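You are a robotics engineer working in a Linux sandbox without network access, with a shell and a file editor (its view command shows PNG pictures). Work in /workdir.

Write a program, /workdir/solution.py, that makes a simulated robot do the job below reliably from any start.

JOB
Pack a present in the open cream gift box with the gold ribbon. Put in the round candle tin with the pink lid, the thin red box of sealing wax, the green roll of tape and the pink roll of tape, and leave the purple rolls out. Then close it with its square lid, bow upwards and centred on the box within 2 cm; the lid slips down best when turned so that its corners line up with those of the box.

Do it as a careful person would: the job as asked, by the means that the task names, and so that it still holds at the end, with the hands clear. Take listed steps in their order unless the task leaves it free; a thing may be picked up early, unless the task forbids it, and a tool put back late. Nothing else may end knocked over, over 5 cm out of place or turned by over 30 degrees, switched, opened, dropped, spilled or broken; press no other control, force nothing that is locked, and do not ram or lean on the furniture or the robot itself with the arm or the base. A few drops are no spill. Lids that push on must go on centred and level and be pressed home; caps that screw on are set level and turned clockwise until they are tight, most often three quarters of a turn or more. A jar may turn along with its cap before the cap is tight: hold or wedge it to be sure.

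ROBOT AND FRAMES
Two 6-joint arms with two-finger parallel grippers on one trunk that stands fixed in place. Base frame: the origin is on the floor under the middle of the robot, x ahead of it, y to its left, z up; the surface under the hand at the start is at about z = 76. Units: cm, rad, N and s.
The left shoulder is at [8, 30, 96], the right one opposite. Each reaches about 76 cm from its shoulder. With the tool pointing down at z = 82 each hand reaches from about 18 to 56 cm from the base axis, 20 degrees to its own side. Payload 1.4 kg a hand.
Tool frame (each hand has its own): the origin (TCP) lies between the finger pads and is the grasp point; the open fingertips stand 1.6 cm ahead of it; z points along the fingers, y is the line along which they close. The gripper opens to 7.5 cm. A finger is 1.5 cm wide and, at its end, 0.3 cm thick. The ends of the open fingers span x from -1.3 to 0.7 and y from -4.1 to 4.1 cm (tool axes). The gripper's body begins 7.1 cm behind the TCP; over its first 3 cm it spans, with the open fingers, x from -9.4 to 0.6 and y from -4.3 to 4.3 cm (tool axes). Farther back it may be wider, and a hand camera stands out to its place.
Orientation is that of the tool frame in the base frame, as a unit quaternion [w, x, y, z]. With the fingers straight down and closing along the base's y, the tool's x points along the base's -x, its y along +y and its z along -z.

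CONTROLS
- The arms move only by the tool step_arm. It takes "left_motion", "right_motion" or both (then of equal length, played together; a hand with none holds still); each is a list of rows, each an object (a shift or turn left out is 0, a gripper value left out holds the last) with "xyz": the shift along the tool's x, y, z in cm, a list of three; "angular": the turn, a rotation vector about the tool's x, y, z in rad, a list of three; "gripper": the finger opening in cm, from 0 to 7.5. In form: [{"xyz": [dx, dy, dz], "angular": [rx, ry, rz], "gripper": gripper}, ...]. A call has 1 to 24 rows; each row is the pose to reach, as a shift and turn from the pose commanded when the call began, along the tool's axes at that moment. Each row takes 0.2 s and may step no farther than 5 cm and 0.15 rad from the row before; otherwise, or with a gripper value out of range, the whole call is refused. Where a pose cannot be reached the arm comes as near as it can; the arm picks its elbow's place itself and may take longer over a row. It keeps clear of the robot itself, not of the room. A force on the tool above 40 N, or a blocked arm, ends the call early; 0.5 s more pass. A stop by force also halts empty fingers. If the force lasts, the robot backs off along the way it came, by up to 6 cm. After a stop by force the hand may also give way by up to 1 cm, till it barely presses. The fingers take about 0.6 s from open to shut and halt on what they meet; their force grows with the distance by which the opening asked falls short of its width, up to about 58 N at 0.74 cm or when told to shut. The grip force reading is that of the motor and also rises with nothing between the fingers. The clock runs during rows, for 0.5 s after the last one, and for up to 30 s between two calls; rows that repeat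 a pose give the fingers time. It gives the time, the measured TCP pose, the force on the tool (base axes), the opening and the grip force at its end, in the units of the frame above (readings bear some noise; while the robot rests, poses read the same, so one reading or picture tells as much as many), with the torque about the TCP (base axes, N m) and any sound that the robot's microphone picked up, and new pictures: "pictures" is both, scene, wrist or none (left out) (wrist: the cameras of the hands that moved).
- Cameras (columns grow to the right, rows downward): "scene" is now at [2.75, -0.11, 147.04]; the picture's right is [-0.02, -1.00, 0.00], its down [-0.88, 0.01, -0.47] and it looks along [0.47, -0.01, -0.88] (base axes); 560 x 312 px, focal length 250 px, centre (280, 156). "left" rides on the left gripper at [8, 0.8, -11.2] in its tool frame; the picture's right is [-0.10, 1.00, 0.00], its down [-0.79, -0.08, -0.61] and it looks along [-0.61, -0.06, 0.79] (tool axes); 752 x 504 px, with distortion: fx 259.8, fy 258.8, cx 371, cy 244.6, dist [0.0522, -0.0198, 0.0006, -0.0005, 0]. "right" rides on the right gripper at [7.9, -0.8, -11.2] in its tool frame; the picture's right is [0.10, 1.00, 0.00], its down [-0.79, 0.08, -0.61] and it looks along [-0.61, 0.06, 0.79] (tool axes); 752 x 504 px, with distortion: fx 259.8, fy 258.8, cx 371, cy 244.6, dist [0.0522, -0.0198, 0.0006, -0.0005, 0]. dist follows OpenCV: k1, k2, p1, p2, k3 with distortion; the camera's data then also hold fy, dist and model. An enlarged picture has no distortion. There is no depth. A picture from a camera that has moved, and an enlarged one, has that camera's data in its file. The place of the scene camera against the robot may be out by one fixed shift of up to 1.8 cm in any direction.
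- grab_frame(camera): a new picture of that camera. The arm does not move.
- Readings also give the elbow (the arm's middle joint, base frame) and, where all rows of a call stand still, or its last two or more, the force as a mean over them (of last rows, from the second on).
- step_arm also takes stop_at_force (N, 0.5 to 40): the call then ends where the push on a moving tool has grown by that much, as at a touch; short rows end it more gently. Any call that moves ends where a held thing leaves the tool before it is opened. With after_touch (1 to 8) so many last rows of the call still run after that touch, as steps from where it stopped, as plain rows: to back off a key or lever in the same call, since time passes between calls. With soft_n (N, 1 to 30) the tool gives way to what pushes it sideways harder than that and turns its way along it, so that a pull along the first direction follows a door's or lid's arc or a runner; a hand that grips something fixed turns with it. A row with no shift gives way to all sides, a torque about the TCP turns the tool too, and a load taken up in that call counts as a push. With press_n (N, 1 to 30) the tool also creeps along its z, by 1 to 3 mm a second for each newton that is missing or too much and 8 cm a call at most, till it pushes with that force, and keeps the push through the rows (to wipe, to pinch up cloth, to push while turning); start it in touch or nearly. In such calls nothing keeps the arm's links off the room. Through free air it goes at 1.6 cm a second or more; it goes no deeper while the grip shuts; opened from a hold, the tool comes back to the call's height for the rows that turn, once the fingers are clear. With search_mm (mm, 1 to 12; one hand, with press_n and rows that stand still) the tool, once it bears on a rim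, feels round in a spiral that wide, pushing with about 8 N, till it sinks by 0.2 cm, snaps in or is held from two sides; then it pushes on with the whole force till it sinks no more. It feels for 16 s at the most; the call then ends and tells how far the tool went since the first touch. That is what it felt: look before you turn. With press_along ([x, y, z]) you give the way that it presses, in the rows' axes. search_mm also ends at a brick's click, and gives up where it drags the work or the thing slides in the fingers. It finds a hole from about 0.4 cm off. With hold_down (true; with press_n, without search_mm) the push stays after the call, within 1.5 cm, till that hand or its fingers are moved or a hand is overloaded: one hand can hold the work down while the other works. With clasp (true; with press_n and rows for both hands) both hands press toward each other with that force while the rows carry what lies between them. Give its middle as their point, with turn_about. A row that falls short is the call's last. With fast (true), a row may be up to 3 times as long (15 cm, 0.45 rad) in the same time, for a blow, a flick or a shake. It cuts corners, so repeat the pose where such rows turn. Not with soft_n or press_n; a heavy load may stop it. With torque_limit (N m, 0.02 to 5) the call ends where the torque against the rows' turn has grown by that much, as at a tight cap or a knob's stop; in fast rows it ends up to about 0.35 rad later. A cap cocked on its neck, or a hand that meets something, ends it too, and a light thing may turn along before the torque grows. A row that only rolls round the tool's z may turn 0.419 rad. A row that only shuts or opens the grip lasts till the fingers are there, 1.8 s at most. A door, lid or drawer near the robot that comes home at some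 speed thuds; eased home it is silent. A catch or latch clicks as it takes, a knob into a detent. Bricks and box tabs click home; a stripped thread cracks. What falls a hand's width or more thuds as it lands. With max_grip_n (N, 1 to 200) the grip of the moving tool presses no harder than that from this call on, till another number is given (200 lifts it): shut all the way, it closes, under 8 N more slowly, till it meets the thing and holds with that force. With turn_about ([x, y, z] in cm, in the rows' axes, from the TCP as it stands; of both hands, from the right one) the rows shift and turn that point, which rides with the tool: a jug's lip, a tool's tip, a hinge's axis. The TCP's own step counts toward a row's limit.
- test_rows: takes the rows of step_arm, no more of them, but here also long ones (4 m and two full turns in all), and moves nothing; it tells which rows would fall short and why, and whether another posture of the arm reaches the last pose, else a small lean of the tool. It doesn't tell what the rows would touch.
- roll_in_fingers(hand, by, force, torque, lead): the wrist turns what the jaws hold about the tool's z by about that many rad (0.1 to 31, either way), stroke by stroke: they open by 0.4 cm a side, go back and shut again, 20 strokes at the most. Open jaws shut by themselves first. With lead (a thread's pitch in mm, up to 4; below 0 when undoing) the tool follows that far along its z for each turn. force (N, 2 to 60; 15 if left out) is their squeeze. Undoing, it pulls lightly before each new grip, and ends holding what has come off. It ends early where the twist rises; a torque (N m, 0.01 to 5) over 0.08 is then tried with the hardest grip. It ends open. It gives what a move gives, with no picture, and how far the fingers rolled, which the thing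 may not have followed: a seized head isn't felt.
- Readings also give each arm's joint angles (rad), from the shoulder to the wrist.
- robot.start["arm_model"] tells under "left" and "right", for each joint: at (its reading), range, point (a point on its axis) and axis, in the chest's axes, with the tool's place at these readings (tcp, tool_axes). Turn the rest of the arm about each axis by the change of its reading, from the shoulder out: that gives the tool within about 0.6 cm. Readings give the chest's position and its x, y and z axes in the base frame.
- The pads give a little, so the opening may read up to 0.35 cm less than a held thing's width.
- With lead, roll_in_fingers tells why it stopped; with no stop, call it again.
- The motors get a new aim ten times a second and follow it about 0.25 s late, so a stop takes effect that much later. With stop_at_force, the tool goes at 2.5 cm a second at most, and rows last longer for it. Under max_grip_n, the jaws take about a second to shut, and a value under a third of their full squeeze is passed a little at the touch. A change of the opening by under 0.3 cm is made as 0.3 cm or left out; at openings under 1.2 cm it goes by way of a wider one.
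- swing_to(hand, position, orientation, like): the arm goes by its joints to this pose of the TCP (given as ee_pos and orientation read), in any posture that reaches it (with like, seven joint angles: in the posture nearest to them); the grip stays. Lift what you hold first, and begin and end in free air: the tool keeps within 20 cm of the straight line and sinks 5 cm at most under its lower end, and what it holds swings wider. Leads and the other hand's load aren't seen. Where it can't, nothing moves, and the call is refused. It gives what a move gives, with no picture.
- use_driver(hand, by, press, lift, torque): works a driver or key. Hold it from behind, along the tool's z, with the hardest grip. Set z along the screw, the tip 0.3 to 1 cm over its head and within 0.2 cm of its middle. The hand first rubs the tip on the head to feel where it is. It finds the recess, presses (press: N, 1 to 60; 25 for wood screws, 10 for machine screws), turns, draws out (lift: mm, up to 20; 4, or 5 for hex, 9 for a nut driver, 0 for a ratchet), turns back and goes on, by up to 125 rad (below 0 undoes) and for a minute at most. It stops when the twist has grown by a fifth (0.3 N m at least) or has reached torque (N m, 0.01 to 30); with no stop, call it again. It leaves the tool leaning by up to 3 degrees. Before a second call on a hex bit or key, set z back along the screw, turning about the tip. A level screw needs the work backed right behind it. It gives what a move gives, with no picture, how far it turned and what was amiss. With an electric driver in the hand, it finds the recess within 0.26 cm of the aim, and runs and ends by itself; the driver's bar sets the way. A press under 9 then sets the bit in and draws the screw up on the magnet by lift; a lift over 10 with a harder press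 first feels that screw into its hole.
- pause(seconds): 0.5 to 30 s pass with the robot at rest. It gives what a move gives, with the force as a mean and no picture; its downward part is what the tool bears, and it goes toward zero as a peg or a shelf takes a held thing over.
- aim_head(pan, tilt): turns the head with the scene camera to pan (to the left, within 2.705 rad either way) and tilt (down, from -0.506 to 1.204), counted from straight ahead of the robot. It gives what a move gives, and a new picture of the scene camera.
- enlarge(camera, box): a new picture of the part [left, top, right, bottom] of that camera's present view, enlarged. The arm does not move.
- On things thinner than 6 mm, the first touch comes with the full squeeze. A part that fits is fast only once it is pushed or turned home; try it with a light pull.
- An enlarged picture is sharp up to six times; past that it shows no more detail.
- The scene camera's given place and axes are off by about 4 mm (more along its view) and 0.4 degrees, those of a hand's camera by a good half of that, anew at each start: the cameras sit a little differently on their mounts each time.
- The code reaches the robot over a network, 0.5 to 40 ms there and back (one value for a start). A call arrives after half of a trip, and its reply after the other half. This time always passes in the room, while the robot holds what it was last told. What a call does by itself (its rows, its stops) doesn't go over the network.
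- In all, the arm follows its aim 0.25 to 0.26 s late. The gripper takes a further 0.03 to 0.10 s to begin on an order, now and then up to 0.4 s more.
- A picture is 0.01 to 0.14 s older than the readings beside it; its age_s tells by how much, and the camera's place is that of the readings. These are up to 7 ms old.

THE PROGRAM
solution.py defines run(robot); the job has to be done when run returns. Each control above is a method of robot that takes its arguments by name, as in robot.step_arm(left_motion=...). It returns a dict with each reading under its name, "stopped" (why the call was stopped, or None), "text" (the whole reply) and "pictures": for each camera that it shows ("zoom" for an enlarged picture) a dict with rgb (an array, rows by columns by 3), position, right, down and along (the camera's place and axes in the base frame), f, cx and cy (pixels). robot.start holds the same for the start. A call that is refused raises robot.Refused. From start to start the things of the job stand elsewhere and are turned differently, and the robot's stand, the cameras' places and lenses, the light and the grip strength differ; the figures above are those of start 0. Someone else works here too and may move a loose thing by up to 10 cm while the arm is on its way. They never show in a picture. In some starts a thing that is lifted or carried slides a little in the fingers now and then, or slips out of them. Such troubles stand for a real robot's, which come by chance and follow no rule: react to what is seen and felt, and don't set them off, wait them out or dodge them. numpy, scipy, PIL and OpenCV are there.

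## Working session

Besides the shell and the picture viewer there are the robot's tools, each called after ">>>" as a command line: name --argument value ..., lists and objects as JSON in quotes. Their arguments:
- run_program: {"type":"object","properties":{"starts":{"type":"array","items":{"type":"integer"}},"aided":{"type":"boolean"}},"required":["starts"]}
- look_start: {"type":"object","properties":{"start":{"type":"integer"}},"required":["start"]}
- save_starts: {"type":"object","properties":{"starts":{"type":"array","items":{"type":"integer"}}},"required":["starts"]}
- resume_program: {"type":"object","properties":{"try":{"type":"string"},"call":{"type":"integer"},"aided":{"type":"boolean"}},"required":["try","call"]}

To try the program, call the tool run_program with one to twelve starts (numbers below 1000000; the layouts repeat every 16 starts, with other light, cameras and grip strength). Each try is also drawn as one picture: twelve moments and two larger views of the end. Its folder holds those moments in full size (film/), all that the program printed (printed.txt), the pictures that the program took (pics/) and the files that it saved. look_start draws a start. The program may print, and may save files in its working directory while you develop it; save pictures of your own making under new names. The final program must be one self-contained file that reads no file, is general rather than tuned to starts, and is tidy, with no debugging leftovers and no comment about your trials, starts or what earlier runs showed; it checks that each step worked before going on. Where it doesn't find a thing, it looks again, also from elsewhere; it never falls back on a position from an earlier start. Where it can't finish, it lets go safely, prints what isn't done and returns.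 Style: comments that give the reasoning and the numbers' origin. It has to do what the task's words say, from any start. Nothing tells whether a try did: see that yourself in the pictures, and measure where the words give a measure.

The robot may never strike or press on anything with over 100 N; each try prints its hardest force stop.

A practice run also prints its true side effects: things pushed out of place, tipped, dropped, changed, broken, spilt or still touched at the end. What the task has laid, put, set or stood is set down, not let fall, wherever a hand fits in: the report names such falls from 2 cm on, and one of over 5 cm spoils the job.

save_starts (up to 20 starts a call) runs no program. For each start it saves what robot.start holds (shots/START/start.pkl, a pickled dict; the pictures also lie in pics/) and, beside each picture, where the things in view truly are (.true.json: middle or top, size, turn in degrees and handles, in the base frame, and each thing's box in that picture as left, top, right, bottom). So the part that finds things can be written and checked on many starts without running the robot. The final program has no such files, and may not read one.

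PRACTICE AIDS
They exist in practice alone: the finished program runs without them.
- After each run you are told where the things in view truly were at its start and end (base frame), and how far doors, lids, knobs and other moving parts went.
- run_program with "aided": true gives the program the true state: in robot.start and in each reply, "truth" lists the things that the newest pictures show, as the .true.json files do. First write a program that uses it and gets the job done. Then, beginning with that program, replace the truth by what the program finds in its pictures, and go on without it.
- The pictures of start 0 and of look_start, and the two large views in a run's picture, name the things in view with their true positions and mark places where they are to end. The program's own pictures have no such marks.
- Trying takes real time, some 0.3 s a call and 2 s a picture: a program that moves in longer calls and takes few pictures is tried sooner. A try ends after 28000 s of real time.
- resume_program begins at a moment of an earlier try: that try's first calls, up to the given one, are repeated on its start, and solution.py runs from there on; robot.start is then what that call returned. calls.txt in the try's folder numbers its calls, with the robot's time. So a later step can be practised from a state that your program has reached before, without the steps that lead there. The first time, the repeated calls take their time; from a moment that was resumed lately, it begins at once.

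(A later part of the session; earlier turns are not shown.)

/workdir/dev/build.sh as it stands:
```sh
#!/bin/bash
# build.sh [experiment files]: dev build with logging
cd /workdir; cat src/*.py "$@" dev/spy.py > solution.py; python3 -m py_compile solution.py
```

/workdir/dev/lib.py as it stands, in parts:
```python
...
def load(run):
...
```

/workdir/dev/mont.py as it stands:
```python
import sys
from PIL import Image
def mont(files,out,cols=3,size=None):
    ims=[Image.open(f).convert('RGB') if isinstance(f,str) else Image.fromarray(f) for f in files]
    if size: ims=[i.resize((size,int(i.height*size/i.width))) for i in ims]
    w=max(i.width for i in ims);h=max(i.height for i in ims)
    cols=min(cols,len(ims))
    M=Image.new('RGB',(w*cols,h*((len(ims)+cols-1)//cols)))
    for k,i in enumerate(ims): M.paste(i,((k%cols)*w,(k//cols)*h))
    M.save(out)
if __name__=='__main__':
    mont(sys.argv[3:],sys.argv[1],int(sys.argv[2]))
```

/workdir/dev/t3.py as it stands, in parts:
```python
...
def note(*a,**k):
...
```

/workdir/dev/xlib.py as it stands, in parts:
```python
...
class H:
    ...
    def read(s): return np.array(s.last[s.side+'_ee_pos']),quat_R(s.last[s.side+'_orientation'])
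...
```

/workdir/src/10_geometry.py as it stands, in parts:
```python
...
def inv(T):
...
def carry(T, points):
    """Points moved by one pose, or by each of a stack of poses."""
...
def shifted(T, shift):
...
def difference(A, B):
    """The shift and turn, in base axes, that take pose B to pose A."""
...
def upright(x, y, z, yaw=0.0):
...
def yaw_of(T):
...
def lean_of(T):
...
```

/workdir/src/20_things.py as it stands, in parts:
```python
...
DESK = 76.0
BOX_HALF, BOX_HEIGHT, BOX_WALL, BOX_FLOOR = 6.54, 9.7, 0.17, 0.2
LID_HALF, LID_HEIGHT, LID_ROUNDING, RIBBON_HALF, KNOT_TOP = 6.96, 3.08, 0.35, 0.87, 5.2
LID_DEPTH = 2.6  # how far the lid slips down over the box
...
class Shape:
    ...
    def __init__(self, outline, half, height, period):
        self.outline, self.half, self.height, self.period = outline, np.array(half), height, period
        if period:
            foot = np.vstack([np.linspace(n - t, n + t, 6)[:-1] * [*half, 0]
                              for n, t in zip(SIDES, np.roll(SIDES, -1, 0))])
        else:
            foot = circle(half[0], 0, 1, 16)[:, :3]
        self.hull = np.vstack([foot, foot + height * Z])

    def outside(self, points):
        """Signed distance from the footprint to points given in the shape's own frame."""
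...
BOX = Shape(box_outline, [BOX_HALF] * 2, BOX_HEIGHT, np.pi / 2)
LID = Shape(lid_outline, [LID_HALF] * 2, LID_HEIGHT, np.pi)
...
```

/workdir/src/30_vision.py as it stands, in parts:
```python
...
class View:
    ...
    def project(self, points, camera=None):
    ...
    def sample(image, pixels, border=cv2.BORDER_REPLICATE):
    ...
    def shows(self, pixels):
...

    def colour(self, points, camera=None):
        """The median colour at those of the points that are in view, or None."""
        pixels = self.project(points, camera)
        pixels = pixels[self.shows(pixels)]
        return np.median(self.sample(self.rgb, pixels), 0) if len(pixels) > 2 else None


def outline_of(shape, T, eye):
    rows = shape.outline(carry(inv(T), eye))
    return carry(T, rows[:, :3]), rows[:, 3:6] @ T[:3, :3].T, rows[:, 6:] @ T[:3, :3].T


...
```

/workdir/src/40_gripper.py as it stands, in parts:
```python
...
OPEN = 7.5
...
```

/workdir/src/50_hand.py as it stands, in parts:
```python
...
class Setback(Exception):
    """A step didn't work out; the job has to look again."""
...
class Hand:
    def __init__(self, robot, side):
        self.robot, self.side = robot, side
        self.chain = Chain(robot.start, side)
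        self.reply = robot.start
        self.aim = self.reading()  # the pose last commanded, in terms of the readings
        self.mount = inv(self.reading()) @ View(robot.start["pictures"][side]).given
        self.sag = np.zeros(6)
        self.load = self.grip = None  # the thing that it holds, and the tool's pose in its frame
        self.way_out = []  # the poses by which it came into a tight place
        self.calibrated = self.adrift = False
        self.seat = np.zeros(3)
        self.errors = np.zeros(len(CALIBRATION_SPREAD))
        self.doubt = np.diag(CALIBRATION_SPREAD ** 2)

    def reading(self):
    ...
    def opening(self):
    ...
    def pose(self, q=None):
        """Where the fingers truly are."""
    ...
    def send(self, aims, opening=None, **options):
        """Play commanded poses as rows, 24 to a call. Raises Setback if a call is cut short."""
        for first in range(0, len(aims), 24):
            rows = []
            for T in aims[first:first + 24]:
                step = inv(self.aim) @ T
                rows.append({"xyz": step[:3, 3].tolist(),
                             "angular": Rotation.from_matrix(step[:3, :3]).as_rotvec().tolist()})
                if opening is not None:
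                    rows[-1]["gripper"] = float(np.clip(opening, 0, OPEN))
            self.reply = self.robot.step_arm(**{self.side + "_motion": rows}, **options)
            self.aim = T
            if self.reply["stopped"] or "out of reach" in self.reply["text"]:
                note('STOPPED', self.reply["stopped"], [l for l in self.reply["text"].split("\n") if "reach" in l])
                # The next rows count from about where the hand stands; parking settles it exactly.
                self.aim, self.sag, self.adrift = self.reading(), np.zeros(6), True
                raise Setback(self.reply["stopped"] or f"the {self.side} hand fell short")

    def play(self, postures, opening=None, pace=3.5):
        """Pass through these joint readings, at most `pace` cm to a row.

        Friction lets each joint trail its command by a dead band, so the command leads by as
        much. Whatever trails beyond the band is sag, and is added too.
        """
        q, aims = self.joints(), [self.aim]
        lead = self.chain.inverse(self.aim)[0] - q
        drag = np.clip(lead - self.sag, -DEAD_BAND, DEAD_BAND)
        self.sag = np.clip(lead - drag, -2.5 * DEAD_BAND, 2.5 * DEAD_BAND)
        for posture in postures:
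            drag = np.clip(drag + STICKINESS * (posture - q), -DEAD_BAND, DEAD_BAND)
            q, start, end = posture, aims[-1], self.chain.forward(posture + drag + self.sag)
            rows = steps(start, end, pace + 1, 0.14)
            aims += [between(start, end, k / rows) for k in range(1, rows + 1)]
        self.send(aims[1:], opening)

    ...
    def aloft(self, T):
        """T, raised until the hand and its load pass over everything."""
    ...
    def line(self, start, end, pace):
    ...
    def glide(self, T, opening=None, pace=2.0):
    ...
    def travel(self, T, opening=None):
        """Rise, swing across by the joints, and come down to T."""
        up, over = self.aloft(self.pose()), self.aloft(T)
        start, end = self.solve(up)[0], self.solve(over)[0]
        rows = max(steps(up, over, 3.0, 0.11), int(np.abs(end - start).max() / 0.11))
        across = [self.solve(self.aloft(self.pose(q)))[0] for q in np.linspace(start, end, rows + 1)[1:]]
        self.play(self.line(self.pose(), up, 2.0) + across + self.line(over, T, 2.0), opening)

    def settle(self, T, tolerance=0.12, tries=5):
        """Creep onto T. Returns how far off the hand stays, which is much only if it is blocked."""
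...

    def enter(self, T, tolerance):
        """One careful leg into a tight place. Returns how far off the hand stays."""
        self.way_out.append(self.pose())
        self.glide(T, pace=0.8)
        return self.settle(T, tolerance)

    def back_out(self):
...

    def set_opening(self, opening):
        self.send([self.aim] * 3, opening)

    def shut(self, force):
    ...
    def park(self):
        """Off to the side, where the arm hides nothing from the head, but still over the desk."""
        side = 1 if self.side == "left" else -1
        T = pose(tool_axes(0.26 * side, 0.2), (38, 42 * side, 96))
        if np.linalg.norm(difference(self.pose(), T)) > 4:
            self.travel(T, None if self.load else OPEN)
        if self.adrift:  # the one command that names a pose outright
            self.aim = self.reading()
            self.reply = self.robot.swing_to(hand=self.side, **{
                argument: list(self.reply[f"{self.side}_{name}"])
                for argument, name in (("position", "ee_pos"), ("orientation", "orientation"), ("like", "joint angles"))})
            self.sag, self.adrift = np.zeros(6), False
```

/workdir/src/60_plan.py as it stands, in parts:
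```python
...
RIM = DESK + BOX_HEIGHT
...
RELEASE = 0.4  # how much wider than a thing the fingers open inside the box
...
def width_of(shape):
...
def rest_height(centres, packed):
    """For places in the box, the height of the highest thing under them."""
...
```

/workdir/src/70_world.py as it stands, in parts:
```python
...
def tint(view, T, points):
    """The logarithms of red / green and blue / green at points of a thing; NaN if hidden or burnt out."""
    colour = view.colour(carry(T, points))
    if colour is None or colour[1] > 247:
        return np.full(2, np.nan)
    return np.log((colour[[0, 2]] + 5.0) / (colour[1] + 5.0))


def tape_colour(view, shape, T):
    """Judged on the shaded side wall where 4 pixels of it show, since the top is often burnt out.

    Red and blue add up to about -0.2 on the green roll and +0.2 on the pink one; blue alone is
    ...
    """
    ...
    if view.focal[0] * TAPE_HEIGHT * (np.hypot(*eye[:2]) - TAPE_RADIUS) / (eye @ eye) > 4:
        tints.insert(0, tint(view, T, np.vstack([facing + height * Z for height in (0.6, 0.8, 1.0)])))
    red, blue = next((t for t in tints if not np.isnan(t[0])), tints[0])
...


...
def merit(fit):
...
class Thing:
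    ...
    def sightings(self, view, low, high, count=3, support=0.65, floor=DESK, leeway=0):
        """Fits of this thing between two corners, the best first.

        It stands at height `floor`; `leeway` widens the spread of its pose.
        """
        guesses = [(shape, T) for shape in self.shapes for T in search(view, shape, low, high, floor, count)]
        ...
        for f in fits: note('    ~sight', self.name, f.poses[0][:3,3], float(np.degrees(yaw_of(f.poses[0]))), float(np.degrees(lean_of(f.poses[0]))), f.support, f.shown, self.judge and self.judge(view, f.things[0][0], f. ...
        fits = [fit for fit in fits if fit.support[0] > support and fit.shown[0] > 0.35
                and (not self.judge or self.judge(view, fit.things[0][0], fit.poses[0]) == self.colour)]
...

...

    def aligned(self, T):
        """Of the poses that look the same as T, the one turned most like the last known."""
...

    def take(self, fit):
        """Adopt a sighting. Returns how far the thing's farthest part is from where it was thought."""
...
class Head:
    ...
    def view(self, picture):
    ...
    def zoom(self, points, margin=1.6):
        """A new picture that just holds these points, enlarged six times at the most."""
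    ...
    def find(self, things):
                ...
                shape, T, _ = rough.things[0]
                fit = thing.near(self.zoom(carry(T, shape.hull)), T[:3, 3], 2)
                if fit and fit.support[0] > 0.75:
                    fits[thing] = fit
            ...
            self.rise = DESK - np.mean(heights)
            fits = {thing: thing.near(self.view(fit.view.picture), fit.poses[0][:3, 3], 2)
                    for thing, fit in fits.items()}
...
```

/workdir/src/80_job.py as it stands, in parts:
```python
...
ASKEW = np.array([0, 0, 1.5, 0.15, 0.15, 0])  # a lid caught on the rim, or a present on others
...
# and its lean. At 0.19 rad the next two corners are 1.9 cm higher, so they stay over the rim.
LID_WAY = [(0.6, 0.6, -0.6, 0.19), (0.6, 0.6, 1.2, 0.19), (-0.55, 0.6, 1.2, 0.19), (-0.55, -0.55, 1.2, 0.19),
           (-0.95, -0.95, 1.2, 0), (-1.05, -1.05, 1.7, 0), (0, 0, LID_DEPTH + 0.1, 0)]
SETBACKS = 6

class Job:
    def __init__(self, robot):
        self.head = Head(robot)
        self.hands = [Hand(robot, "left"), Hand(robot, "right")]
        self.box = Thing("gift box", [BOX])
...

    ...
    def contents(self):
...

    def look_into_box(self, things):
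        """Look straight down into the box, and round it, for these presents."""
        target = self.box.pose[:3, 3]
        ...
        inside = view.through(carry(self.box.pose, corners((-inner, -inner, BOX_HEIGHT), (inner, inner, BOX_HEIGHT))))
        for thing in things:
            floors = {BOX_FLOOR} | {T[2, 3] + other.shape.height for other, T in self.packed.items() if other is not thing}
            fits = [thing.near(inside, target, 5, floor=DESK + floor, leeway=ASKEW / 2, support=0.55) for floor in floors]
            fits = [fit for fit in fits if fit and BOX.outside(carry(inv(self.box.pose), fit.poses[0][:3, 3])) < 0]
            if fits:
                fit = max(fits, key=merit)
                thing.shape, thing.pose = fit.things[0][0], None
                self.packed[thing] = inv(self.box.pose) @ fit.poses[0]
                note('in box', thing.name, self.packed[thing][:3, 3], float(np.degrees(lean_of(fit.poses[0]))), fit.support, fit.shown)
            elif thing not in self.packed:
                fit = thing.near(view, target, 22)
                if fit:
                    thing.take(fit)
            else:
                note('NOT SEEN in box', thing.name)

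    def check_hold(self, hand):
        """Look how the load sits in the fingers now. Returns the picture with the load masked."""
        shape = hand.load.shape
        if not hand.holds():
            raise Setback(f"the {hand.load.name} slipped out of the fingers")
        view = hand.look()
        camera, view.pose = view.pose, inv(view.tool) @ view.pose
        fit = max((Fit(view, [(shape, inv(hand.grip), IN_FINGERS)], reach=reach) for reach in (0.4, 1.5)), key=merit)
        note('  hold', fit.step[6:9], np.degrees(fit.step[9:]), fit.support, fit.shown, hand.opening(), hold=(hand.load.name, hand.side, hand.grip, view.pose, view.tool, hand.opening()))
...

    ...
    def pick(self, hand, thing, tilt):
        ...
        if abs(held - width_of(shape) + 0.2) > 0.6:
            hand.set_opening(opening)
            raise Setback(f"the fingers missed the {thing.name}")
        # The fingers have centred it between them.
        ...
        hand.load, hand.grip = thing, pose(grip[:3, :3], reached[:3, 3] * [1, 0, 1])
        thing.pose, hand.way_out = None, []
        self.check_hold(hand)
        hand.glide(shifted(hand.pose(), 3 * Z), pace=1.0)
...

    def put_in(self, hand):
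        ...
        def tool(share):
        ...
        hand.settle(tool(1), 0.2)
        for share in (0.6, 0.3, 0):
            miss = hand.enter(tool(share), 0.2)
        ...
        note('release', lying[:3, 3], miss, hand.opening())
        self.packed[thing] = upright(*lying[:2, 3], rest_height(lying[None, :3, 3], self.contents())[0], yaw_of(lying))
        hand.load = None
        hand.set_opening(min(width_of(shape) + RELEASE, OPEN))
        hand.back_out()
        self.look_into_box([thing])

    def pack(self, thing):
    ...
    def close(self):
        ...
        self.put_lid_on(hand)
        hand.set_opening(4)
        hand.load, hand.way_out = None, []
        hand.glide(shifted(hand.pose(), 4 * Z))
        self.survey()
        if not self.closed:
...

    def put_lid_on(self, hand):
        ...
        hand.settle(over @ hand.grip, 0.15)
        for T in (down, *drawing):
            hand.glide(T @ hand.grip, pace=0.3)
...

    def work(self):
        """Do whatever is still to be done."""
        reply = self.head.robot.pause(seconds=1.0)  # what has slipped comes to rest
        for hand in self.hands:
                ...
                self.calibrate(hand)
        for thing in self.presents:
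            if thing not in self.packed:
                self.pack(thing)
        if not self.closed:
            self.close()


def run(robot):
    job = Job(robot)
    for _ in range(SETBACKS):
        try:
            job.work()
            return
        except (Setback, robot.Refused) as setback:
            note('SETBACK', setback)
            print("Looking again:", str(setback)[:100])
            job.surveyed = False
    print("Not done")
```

View /tmp/a.png

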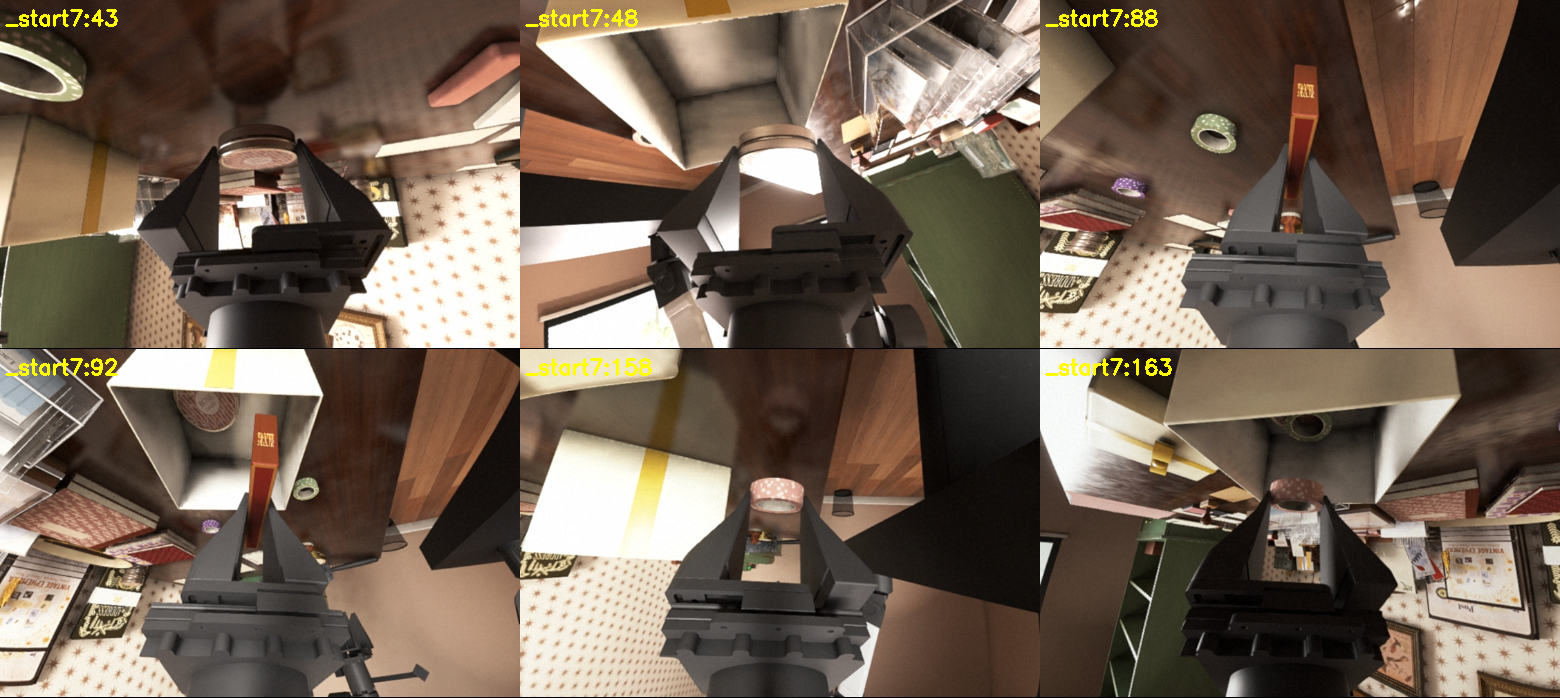

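```bash
cd /workdir && python3 - <<'E'
def sub(f,a,b,n=1):
    s=open('src/'+f).read(); assert s.count(a)>=1,(f,a); open('src/'+f,'w').write(s.replace(a,b) if n==0 else s.replace(a,b,n))
def cut(f,a,b,new):
    s=open('src/'+f).read(); i=s.index(a); j=s.index(b,i) if b else len(s); open('src/'+f,'w').write(s[:i]+new+s[j:])
sub('20_things.py','6.54, 9.7, 0.17, 0.2','6.54, 9.7, 0.17, 0.38')
cut('30_vision.py','    def colour(self','\n\ndef outline_of','''    def colour(self, points):
        """The median colour at those of the points that are in view and not burnt out, or None."""
        pixels = self.project(points)
        colours = self.sample(self.rgb, pixels)[self.shows(pixels)]
        usable = colours[colours[:, 1] < 248]
        return np.median(usable, 0) if len(usable) > max(2, len(colours) / 4) else None
''')
# hand
cut('50_hand.py','            if self.reply["stopped"] or "out','    def play','''            if self.reply["stopped"] or "out of reach" in self.reply["text"]:
                note('STOPPED', self.reply["stopped"], [l for l in self.reply["text"].split("\\n") if "reach" in l])
                # The next rows count from about where the hand stands, until `anchor` makes it exact.
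                self.aim, self.sag, self.adrift = self.reading(), np.zeros(6), True
                raise Setback(self.reply["stopped"] or f"the {self.side} hand fell short")

    def anchor(self):
        """In free air: make the commanded pose known again, by the one command that names it outright."""
        here = {argument: list(self.reply[f"{self.side}_{name}"]) for argument, name in (
            ("position", "ee_pos"), ("orientation", "orientation"), ("like", "joint angles"))}
        aim, self.reply = self.reading(), self.robot.swing_to(hand=self.side, **here)
        self.aim, self.sag, self.adrift = aim, np.zeros(6), False

''')
sub('50_hand.py','''        up, over = self.aloft(self.pose()), self.aloft(T)
''','''        if self.adrift:
            self.glide(self.aloft(shifted(self.pose(), 2 * Z)), opening)
            self.anchor()
        up, over = self.aloft(self.pose()), self.aloft(T)
''')
cut('50_hand.py','        if np.linalg.norm(difference(self.pose(), T)) > 4:',None,'''        if np.linalg.norm(difference(self.pose(), T)) > 4 or not self.load and self.opening() < OPEN - 1:
            self.travel(T, None if self.load else OPEN)
''')
sub('50_hand.py','''    def enter(self, T, tolerance):
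        """One careful leg into a tight place. Returns how far off the hand stays."""
        self.way_out.append(self.pose())
        self.glide(T, pace=0.8)
        return self.settle(T, tolerance)
''','''    def enter(self, T, tolerance, tries=4):
        """One careful leg into a tight place. Returns how far off the hand stays."""
        self.way_out.append(self.pose())
        self.glide(T, pace=0.8)
        return self.settle(T, tolerance, tries)
''')
sub('50_hand.py','''    def set_opening(self, opening):
        self.send([self.aim] * 3, opening)
''','''    def let_go(self, opening):
        self.load = None
        self.send([self.aim] * 3, opening)
''')
# world
sub('70_world.py','''    if colour is None or colour[1] > 247:
        return np.full(2, np.nan)
    return np.log((colour[[0, 2]] + 5.0) / (colour[1] + 5.0))''','''    return np.full(2, np.nan) if colour is None else np.log((colour[[0, 2]] + 5.0) / (colour[1] + 5.0))''')
sub('70_world.py','(0.6, 0.8, 1.0)','(0.5, 0.75, 1.0)')
cut('70_world.py','        fits = [fit for fit in fits if fit.support[0] > support','    def aligned','''        kept = []
        for fit in fits:
            if fit.support[0] > support and fit.shown[0] > 0.35:
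                colour = self.judge and self.judge(view, fit.things[0][0], fit.poses[0])
                # Glare or shade can spoil a colour; an outline just where the thing was needs none.
                stayed = (self.pose is not None and fit.support[0] > 0.6 and fit.things[0][0] is self.shape
                          and np.hypot(*(fit.poses[0] - self.pose)[:2, 3]) < 1)
                fit.sure = colour == self.colour or stayed
                if colour in (self.colour, None):
                    kept.append(fit)
        return sorted(kept, key=lambda fit: fit.sure + merit(fit), reverse=True)

    def near(self, view, middle, radius, sure=True, **where):
        fits = self.sightings(view, middle[:2] - radius, middle[:2] + radius, 2 if radius < 5 else 4, **where)
        return fits[0] if fits and (fits[0].sure or not sure) else None

''')
sub('70_world.py','''        """Fits of this thing between two corners, the best first.

        It stands at height `floor`; `leeway` widens the spread of its pose.
''','''        """Fits of this thing between two corners, the best first; `sure` marks those of its colour.

        It stands at height `floor`; `leeway` widens the spread of its pose.
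''')
sub('70_world.py','''                fit = thing.near(self.zoom(carry(T, shape.hull)), T[:3, 3], 2)
                if fit and fit.support[0] > 0.75:''','''                # A close-up of the dark desk is overexposed, so the wide picture's colour will do.
                fit = thing.near(self.zoom(carry(T, shape.hull)), T[:3, 3], 2, not rough.sure, support=0.7)
                note('    ~close', thing.name, T[:2, 3], rough.support, rough.sure, fit and (fit.support, fit.sure))
                if fit:''')
sub('70_world.py','''thing.near(self.view(fit.view.picture), fit.poses[0][:3, 3], 2)''','''thing.near(self.view(fit.view.picture), fit.poses[0][:3, 3], 2, sure=False)''')
# job
sub('80_job.py','''LID_WAY = [(0.6, 0.6, -0.6, 0.19), (0.6, 0.6, 1.2, 0.19), (-0.55, 0.6, 1.2, 0.19), (-0.55, -0.55, 1.2, 0.19),
           (-0.95, -0.95, 1.2, 0), (-1.05, -1.05, 1.7, 0), (0, 0, LID_DEPTH + 0.1, 0)]
SETBACKS = 6''','''LID_WAY = [(0.85, 0.85, -0.6, 0.19), (0.85, 0.85, 1.2, 0.19), (-0.7, 0.85, 1.2, 0.19), (-0.7, -0.7, 1.2, 0.19),
           (-1.1, -1.1, 1.2, 0), (-1.2, -1.2, 1.7, 0), (0, 0, LID_DEPTH + 0.1, 0)]
SETBACKS = 14''')
sub('80_job.py','''            hand.set_opening(opening)
''','''            hand.let_go(opening)
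''')
sub('80_job.py','''        hand.set_opening(4)
        hand.load, hand.way_out = None, []
        hand.glide(shifted(hand.pose(), 4 * Z))
''','''        hand.let_go(4)
        hand.back_out()
''')
cut('80_job.py','        for T in (down, *drawing):','    def work(self)','''        hand.way_out = [shifted(hand.pose(), 2 * Z)]
        for T in (down, *drawing):
            hand.glide(T @ hand.grip, pace=0.3)
            miss = hand.settle(T @ hand.grip, 0.2, 2)
            note('lid step', miss)
            if miss[2] > 0.55:
                raise Setback("the lid's corner came down on the rim")
        hand.play(hand.line(hand.pose(), level @ hand.grip, 0.25) + hand.line(level @ hand.grip, sunk @ hand.grip, 0.25))
        hand.way_out = [shifted(hand.pose(), 3 * Z)]
        self.check_hold(hand)
        note('lid sunk', difference(hand.pose() @ inv(hand.grip), sunk))
        if carry(hand.pose() @ inv(hand.grip), LID.foot)[:, 2].max() > RIM - 0.7:
            raise Setback("the lid caught on the rim")
        # The lid's walls take the box back to where it stood.
        hand.glide(seated @ hand.grip, pace=0.4)
        miss = hand.settle(seated @ hand.grip, 0.25, 1)
        note('lid seated', miss)
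        hand.way_out = [shifted(hand.pose(), 4 * Z)]

''')
sub('20_things.py','''        self.hull = np.vstack([foot, foot + height * Z])''','''        self.foot, self.hull = foot, np.vstack([foot, foot + height * Z])''')
cut('80_job.py','        for share in (0.6, 0.3, 0):','        lying =','''        # No settling on the last leg, where it would wind the arm up against what it touches.
        for share, tries in ((0.6, 3), (0.3, 3), (0.1, 2), (0, 0)):
            miss = hand.enter(tool(share), 0.2, tries)
            if np.linalg.norm(miss) > 0.9 or miss[2] > 0.4:
                note('BLOCKED', share, miss)
                break
''')
sub('80_job.py','''        hand.load = None
        hand.set_opening(min(width_of(shape) + RELEASE, OPEN))
''','''        hand.let_go(min(width_of(shape) + RELEASE, OPEN))
''')
cut('80_job.py','        for thing in things:\n            floors','    def check_hold','''        floors = {BOX_FLOOR} | {T[2, 3] + other.shape.height for other, T in self.packed.items() if other is not thing}
        thing.pose = self.box.pose @ self.packed[thing] if thing in self.packed else None
        fits = [thing.near(inside, target, 5, floor=DESK + floor, leeway=ASKEW / 2, support=0.55) for floor in floors]
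        fits = [fit for fit in fits if fit and BOX.outside(carry(inv(self.box.pose), fit.poses[0][:3, 3])) < 0]
        thing.pose = None
        if fits:
            fit = max(fits, key=merit)
            thing.shape, T = fit.things[0][0], inv(self.box.pose) @ fit.poses[0]
            # The picture tells the height poorly; what lies under the thing tells it well.
            self.packed.pop(thing, None)
            self.note_packed(thing, T)
            note('in box', thing.name, T[:3, 3], float(np.degrees(lean_of(fit.poses[0]))), fit.support, fit.shown)
            return
        note('NOT SEEN in box', thing.name)
        fit = thing.near(view, target, 22)
        if fit and BOX.outside(carry(inv(self.box.pose), fit.poses[0][:3, 3])) > 0:
            self.packed.pop(thing, None)
            thing.take(fit)

    def note_packed(self, thing, T):
        self.packed[thing] = upright(*T[:2, 3], rest_height(T[None, :3, 3], self.contents())[0], yaw_of(T))

''')
sub('80_job.py','''    def look_into_box(self, things):
        """Look straight down into the box, and round it, for these presents."""''','''    def look_into_box(self, thing):
        """Look straight down into the box, and round it, for a present."""''')
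sub('80_job.py','self.look_into_box([thing])','self.look_into_box(thing)',0)
sub('80_job.py','''        self.packed[thing] = upright(*lying[:2, 3], rest_height(lying[None, :3, 3], self.contents())[0], yaw_of(lying))
''','''        self.note_packed(thing, lying)
''')
sub('80_job.py','''        thing.pose, hand.way_out = None, []
''','''        thing.pose, hand.way_out, hand.origin = None, [], hand.pose()
''')
sub('50_hand.py','''        self.way_out = []  # the poses''','''        self.origin = None  # where it stood as it took that up
        self.way_out = []  # the poses''')
cut('80_job.py','        for thing in self.presents:\n            if thing not in self.packed:\n                self.pack',None,'''        for thing in self.presents:
            while thing not in self.packed:
                self.pack(thing)
        if not self.closed:
            self.close()

    def give_up(self):
        """Put back what the hands hold, draw them off, and tell what is left undone."""
        for hand in self.hands:
            try:
                hand.back_out()
                if hand.load:
                    hand.travel(shifted(hand.origin, 2 * Z))
                    hand.enter(hand.origin, 0.3, 1)
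                    hand.let_go(min(hand.opening() + 2, OPEN))
                    hand.back_out()
                hand.park()
            except (Setback, self.robot.Refused) as setback:
                print(f"The {hand.side} hand couldn't be cleared:", setback)
        undone = [f"the {thing.name} isn't in the box" for thing in self.presents if thing not in self.packed]
        print("Not done:", "; ".join(undone + ["the box isn't closed"]))


def run(robot):
    job = Job(robot)
    for _ in range(SETBACKS):
        try:
            job.work()
            print("Done: the four presents are in the box and its lid is on.")
            return
        except (Setback, robot.Refused) as setback:
            note('SETBACK', setback)
            print("Looking again:", str(setback).split(";")[0][:80])
            job.surveyed = False
    job.give_up()
''')
sub('80_job.py','''        self.head = Head(robot)
''','''        self.robot, self.head = robot, Head(robot)
''')
sub('80_job.py','self.head.robot.pause','self.robot.pause')
E
dev/build.sh && sed -n '/def put_in/,/def lid_way/p' src/80_job.py
```

```text
    def put_in(self, hand):
        thing, shape = hand.load, hand.load.shape
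        self.clear_for(hand)
        planned = hand.grip
        cost, frame, entry = plan_place(hand, shape, planned, self.box.pose, self.contents())
        note('plan', float(cost), frame[:3, 3], entry)

        def tool(share):
            return self.box.pose @ shifted(frame, share * entry) @ planned
        # Look at the box from a little back and above, where the load hides less of it.
        hand.travel(shifted(tool(1), 2 * Z + 4 * np.cross(Z, tool(1)[:3, 1])))
        self.spot(self.check_hold(hand), self.box)
        hand.glide(tool(1))
        hand.settle(tool(1), 0.25)
        self.spot(self.check_hold(hand), self.box)
        hand.settle(tool(1), 0.2)
        # No settling on the last leg, where it would wind the arm up against what it touches.
        for share, tries in ((0.6, 3), (0.3, 3), (0.1, 2), (0, 0)):
            miss = hand.enter(tool(share), 0.2, tries)
            if np.linalg.norm(miss) > 0.9 or miss[2] > 0.4:
                note('BLOCKED', share, miss)
                break
        lying = inv(self.box.pose) @ hand.pose() @ inv(hand.grip)
        if lying[2, 3] > frame[2, 3] + 2.5:
            raise Setback(f"the {thing.name} caught on the way in")
        note('release', lying[:3, 3], miss, hand.opening())
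        self.note_packed(thing, lying)
        hand.let_go(min(width_of(shape) + RELEASE, OPEN))
        hand.back_out()
        self.look_into_box(thing)

    def pack(self, thing):
        if not self.holder(thing) and (thing.pose is None or BOX.outside(carry(inv(self.box.pose), thing.pose[:3, 3])) < 0.3):
            thing.pose = None
            self.look_into_box(thing)
            if thing in self.packed:
                return
            if thing.pose is None:
                raise Setback(f"the {thing.name} isn't to be seen")
        if not self.holder(thing):
            plans = []
            for hand in self.hands:
                for tilt in TILTS:
                    cost = plan_pick(hand, thing.shape, thing.pose, tilt, self.obstacles(thing))[0]
                    if cost < 1.5:
                        cost += plan_place(hand, thing.shape, grip_on(thing.shape, tilt), self.box.pose, self.contents())[0]
                        plans.append((cost, tilt, hand))
            if not plans:
                raise Setback(f"no hand gets at the {thing.name}")
            cost, tilt, hand = min(plans, key=lambda plan: plan[0])
            note('PACK', thing.name, hand.side, float(np.degrees(tilt)), float(cost))
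            self.pick(hand, thing, tilt)
        self.put_in(self.holder(thing))

    def lid_way(self, hand, grip):
```

```bash
cd /workdir && python3 - <<'E'
s=open('src/80_job.py').read()
s=s.replace('''        hand.back_out()
        self.look_into_box(thing)
''','''        hand.back_out()
        self.look_into_box(thing)
        if thing not in self.packed:
            raise Setback(f"the {thing.name} lies beside the box")
''').replace('            while thing not in self.packed:','            if thing not in self.packed:')
open('src/80_job.py','w').write(s)
E
dev/build.sh; cat > dev/end.py <<'E'
"""end.py NNN: one line a try, from the aided logs: where things truly ended"""
exec(open('/workdir/dev/lib.py').read())
for d in sorted(glob.glob('/workdir/runs/'+sys.argv[1]+'*')):
    try: L=pickle.load(open(d+'/log.pkl','rb'))
    except Exception as e: print(d,e); continue
    out=[]; box=None
    for n,k,r in L:
        for t in r.get('truth') or []:
            if t['name']=='gift box': box=t
    for t in [r for n,k,r in L if r.get('truth')][-1]['truth']:
        if t['name']=='box lid': out.append('lid %s t%d'%(np.round(np.array(t['centre'])-box['centre'],1),t['tilt']))
    print(d[-10:],*out,open(d+'/printed.txt').read().strip().split('\n')[-1][:60])
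E
```

```text
(no output)
```

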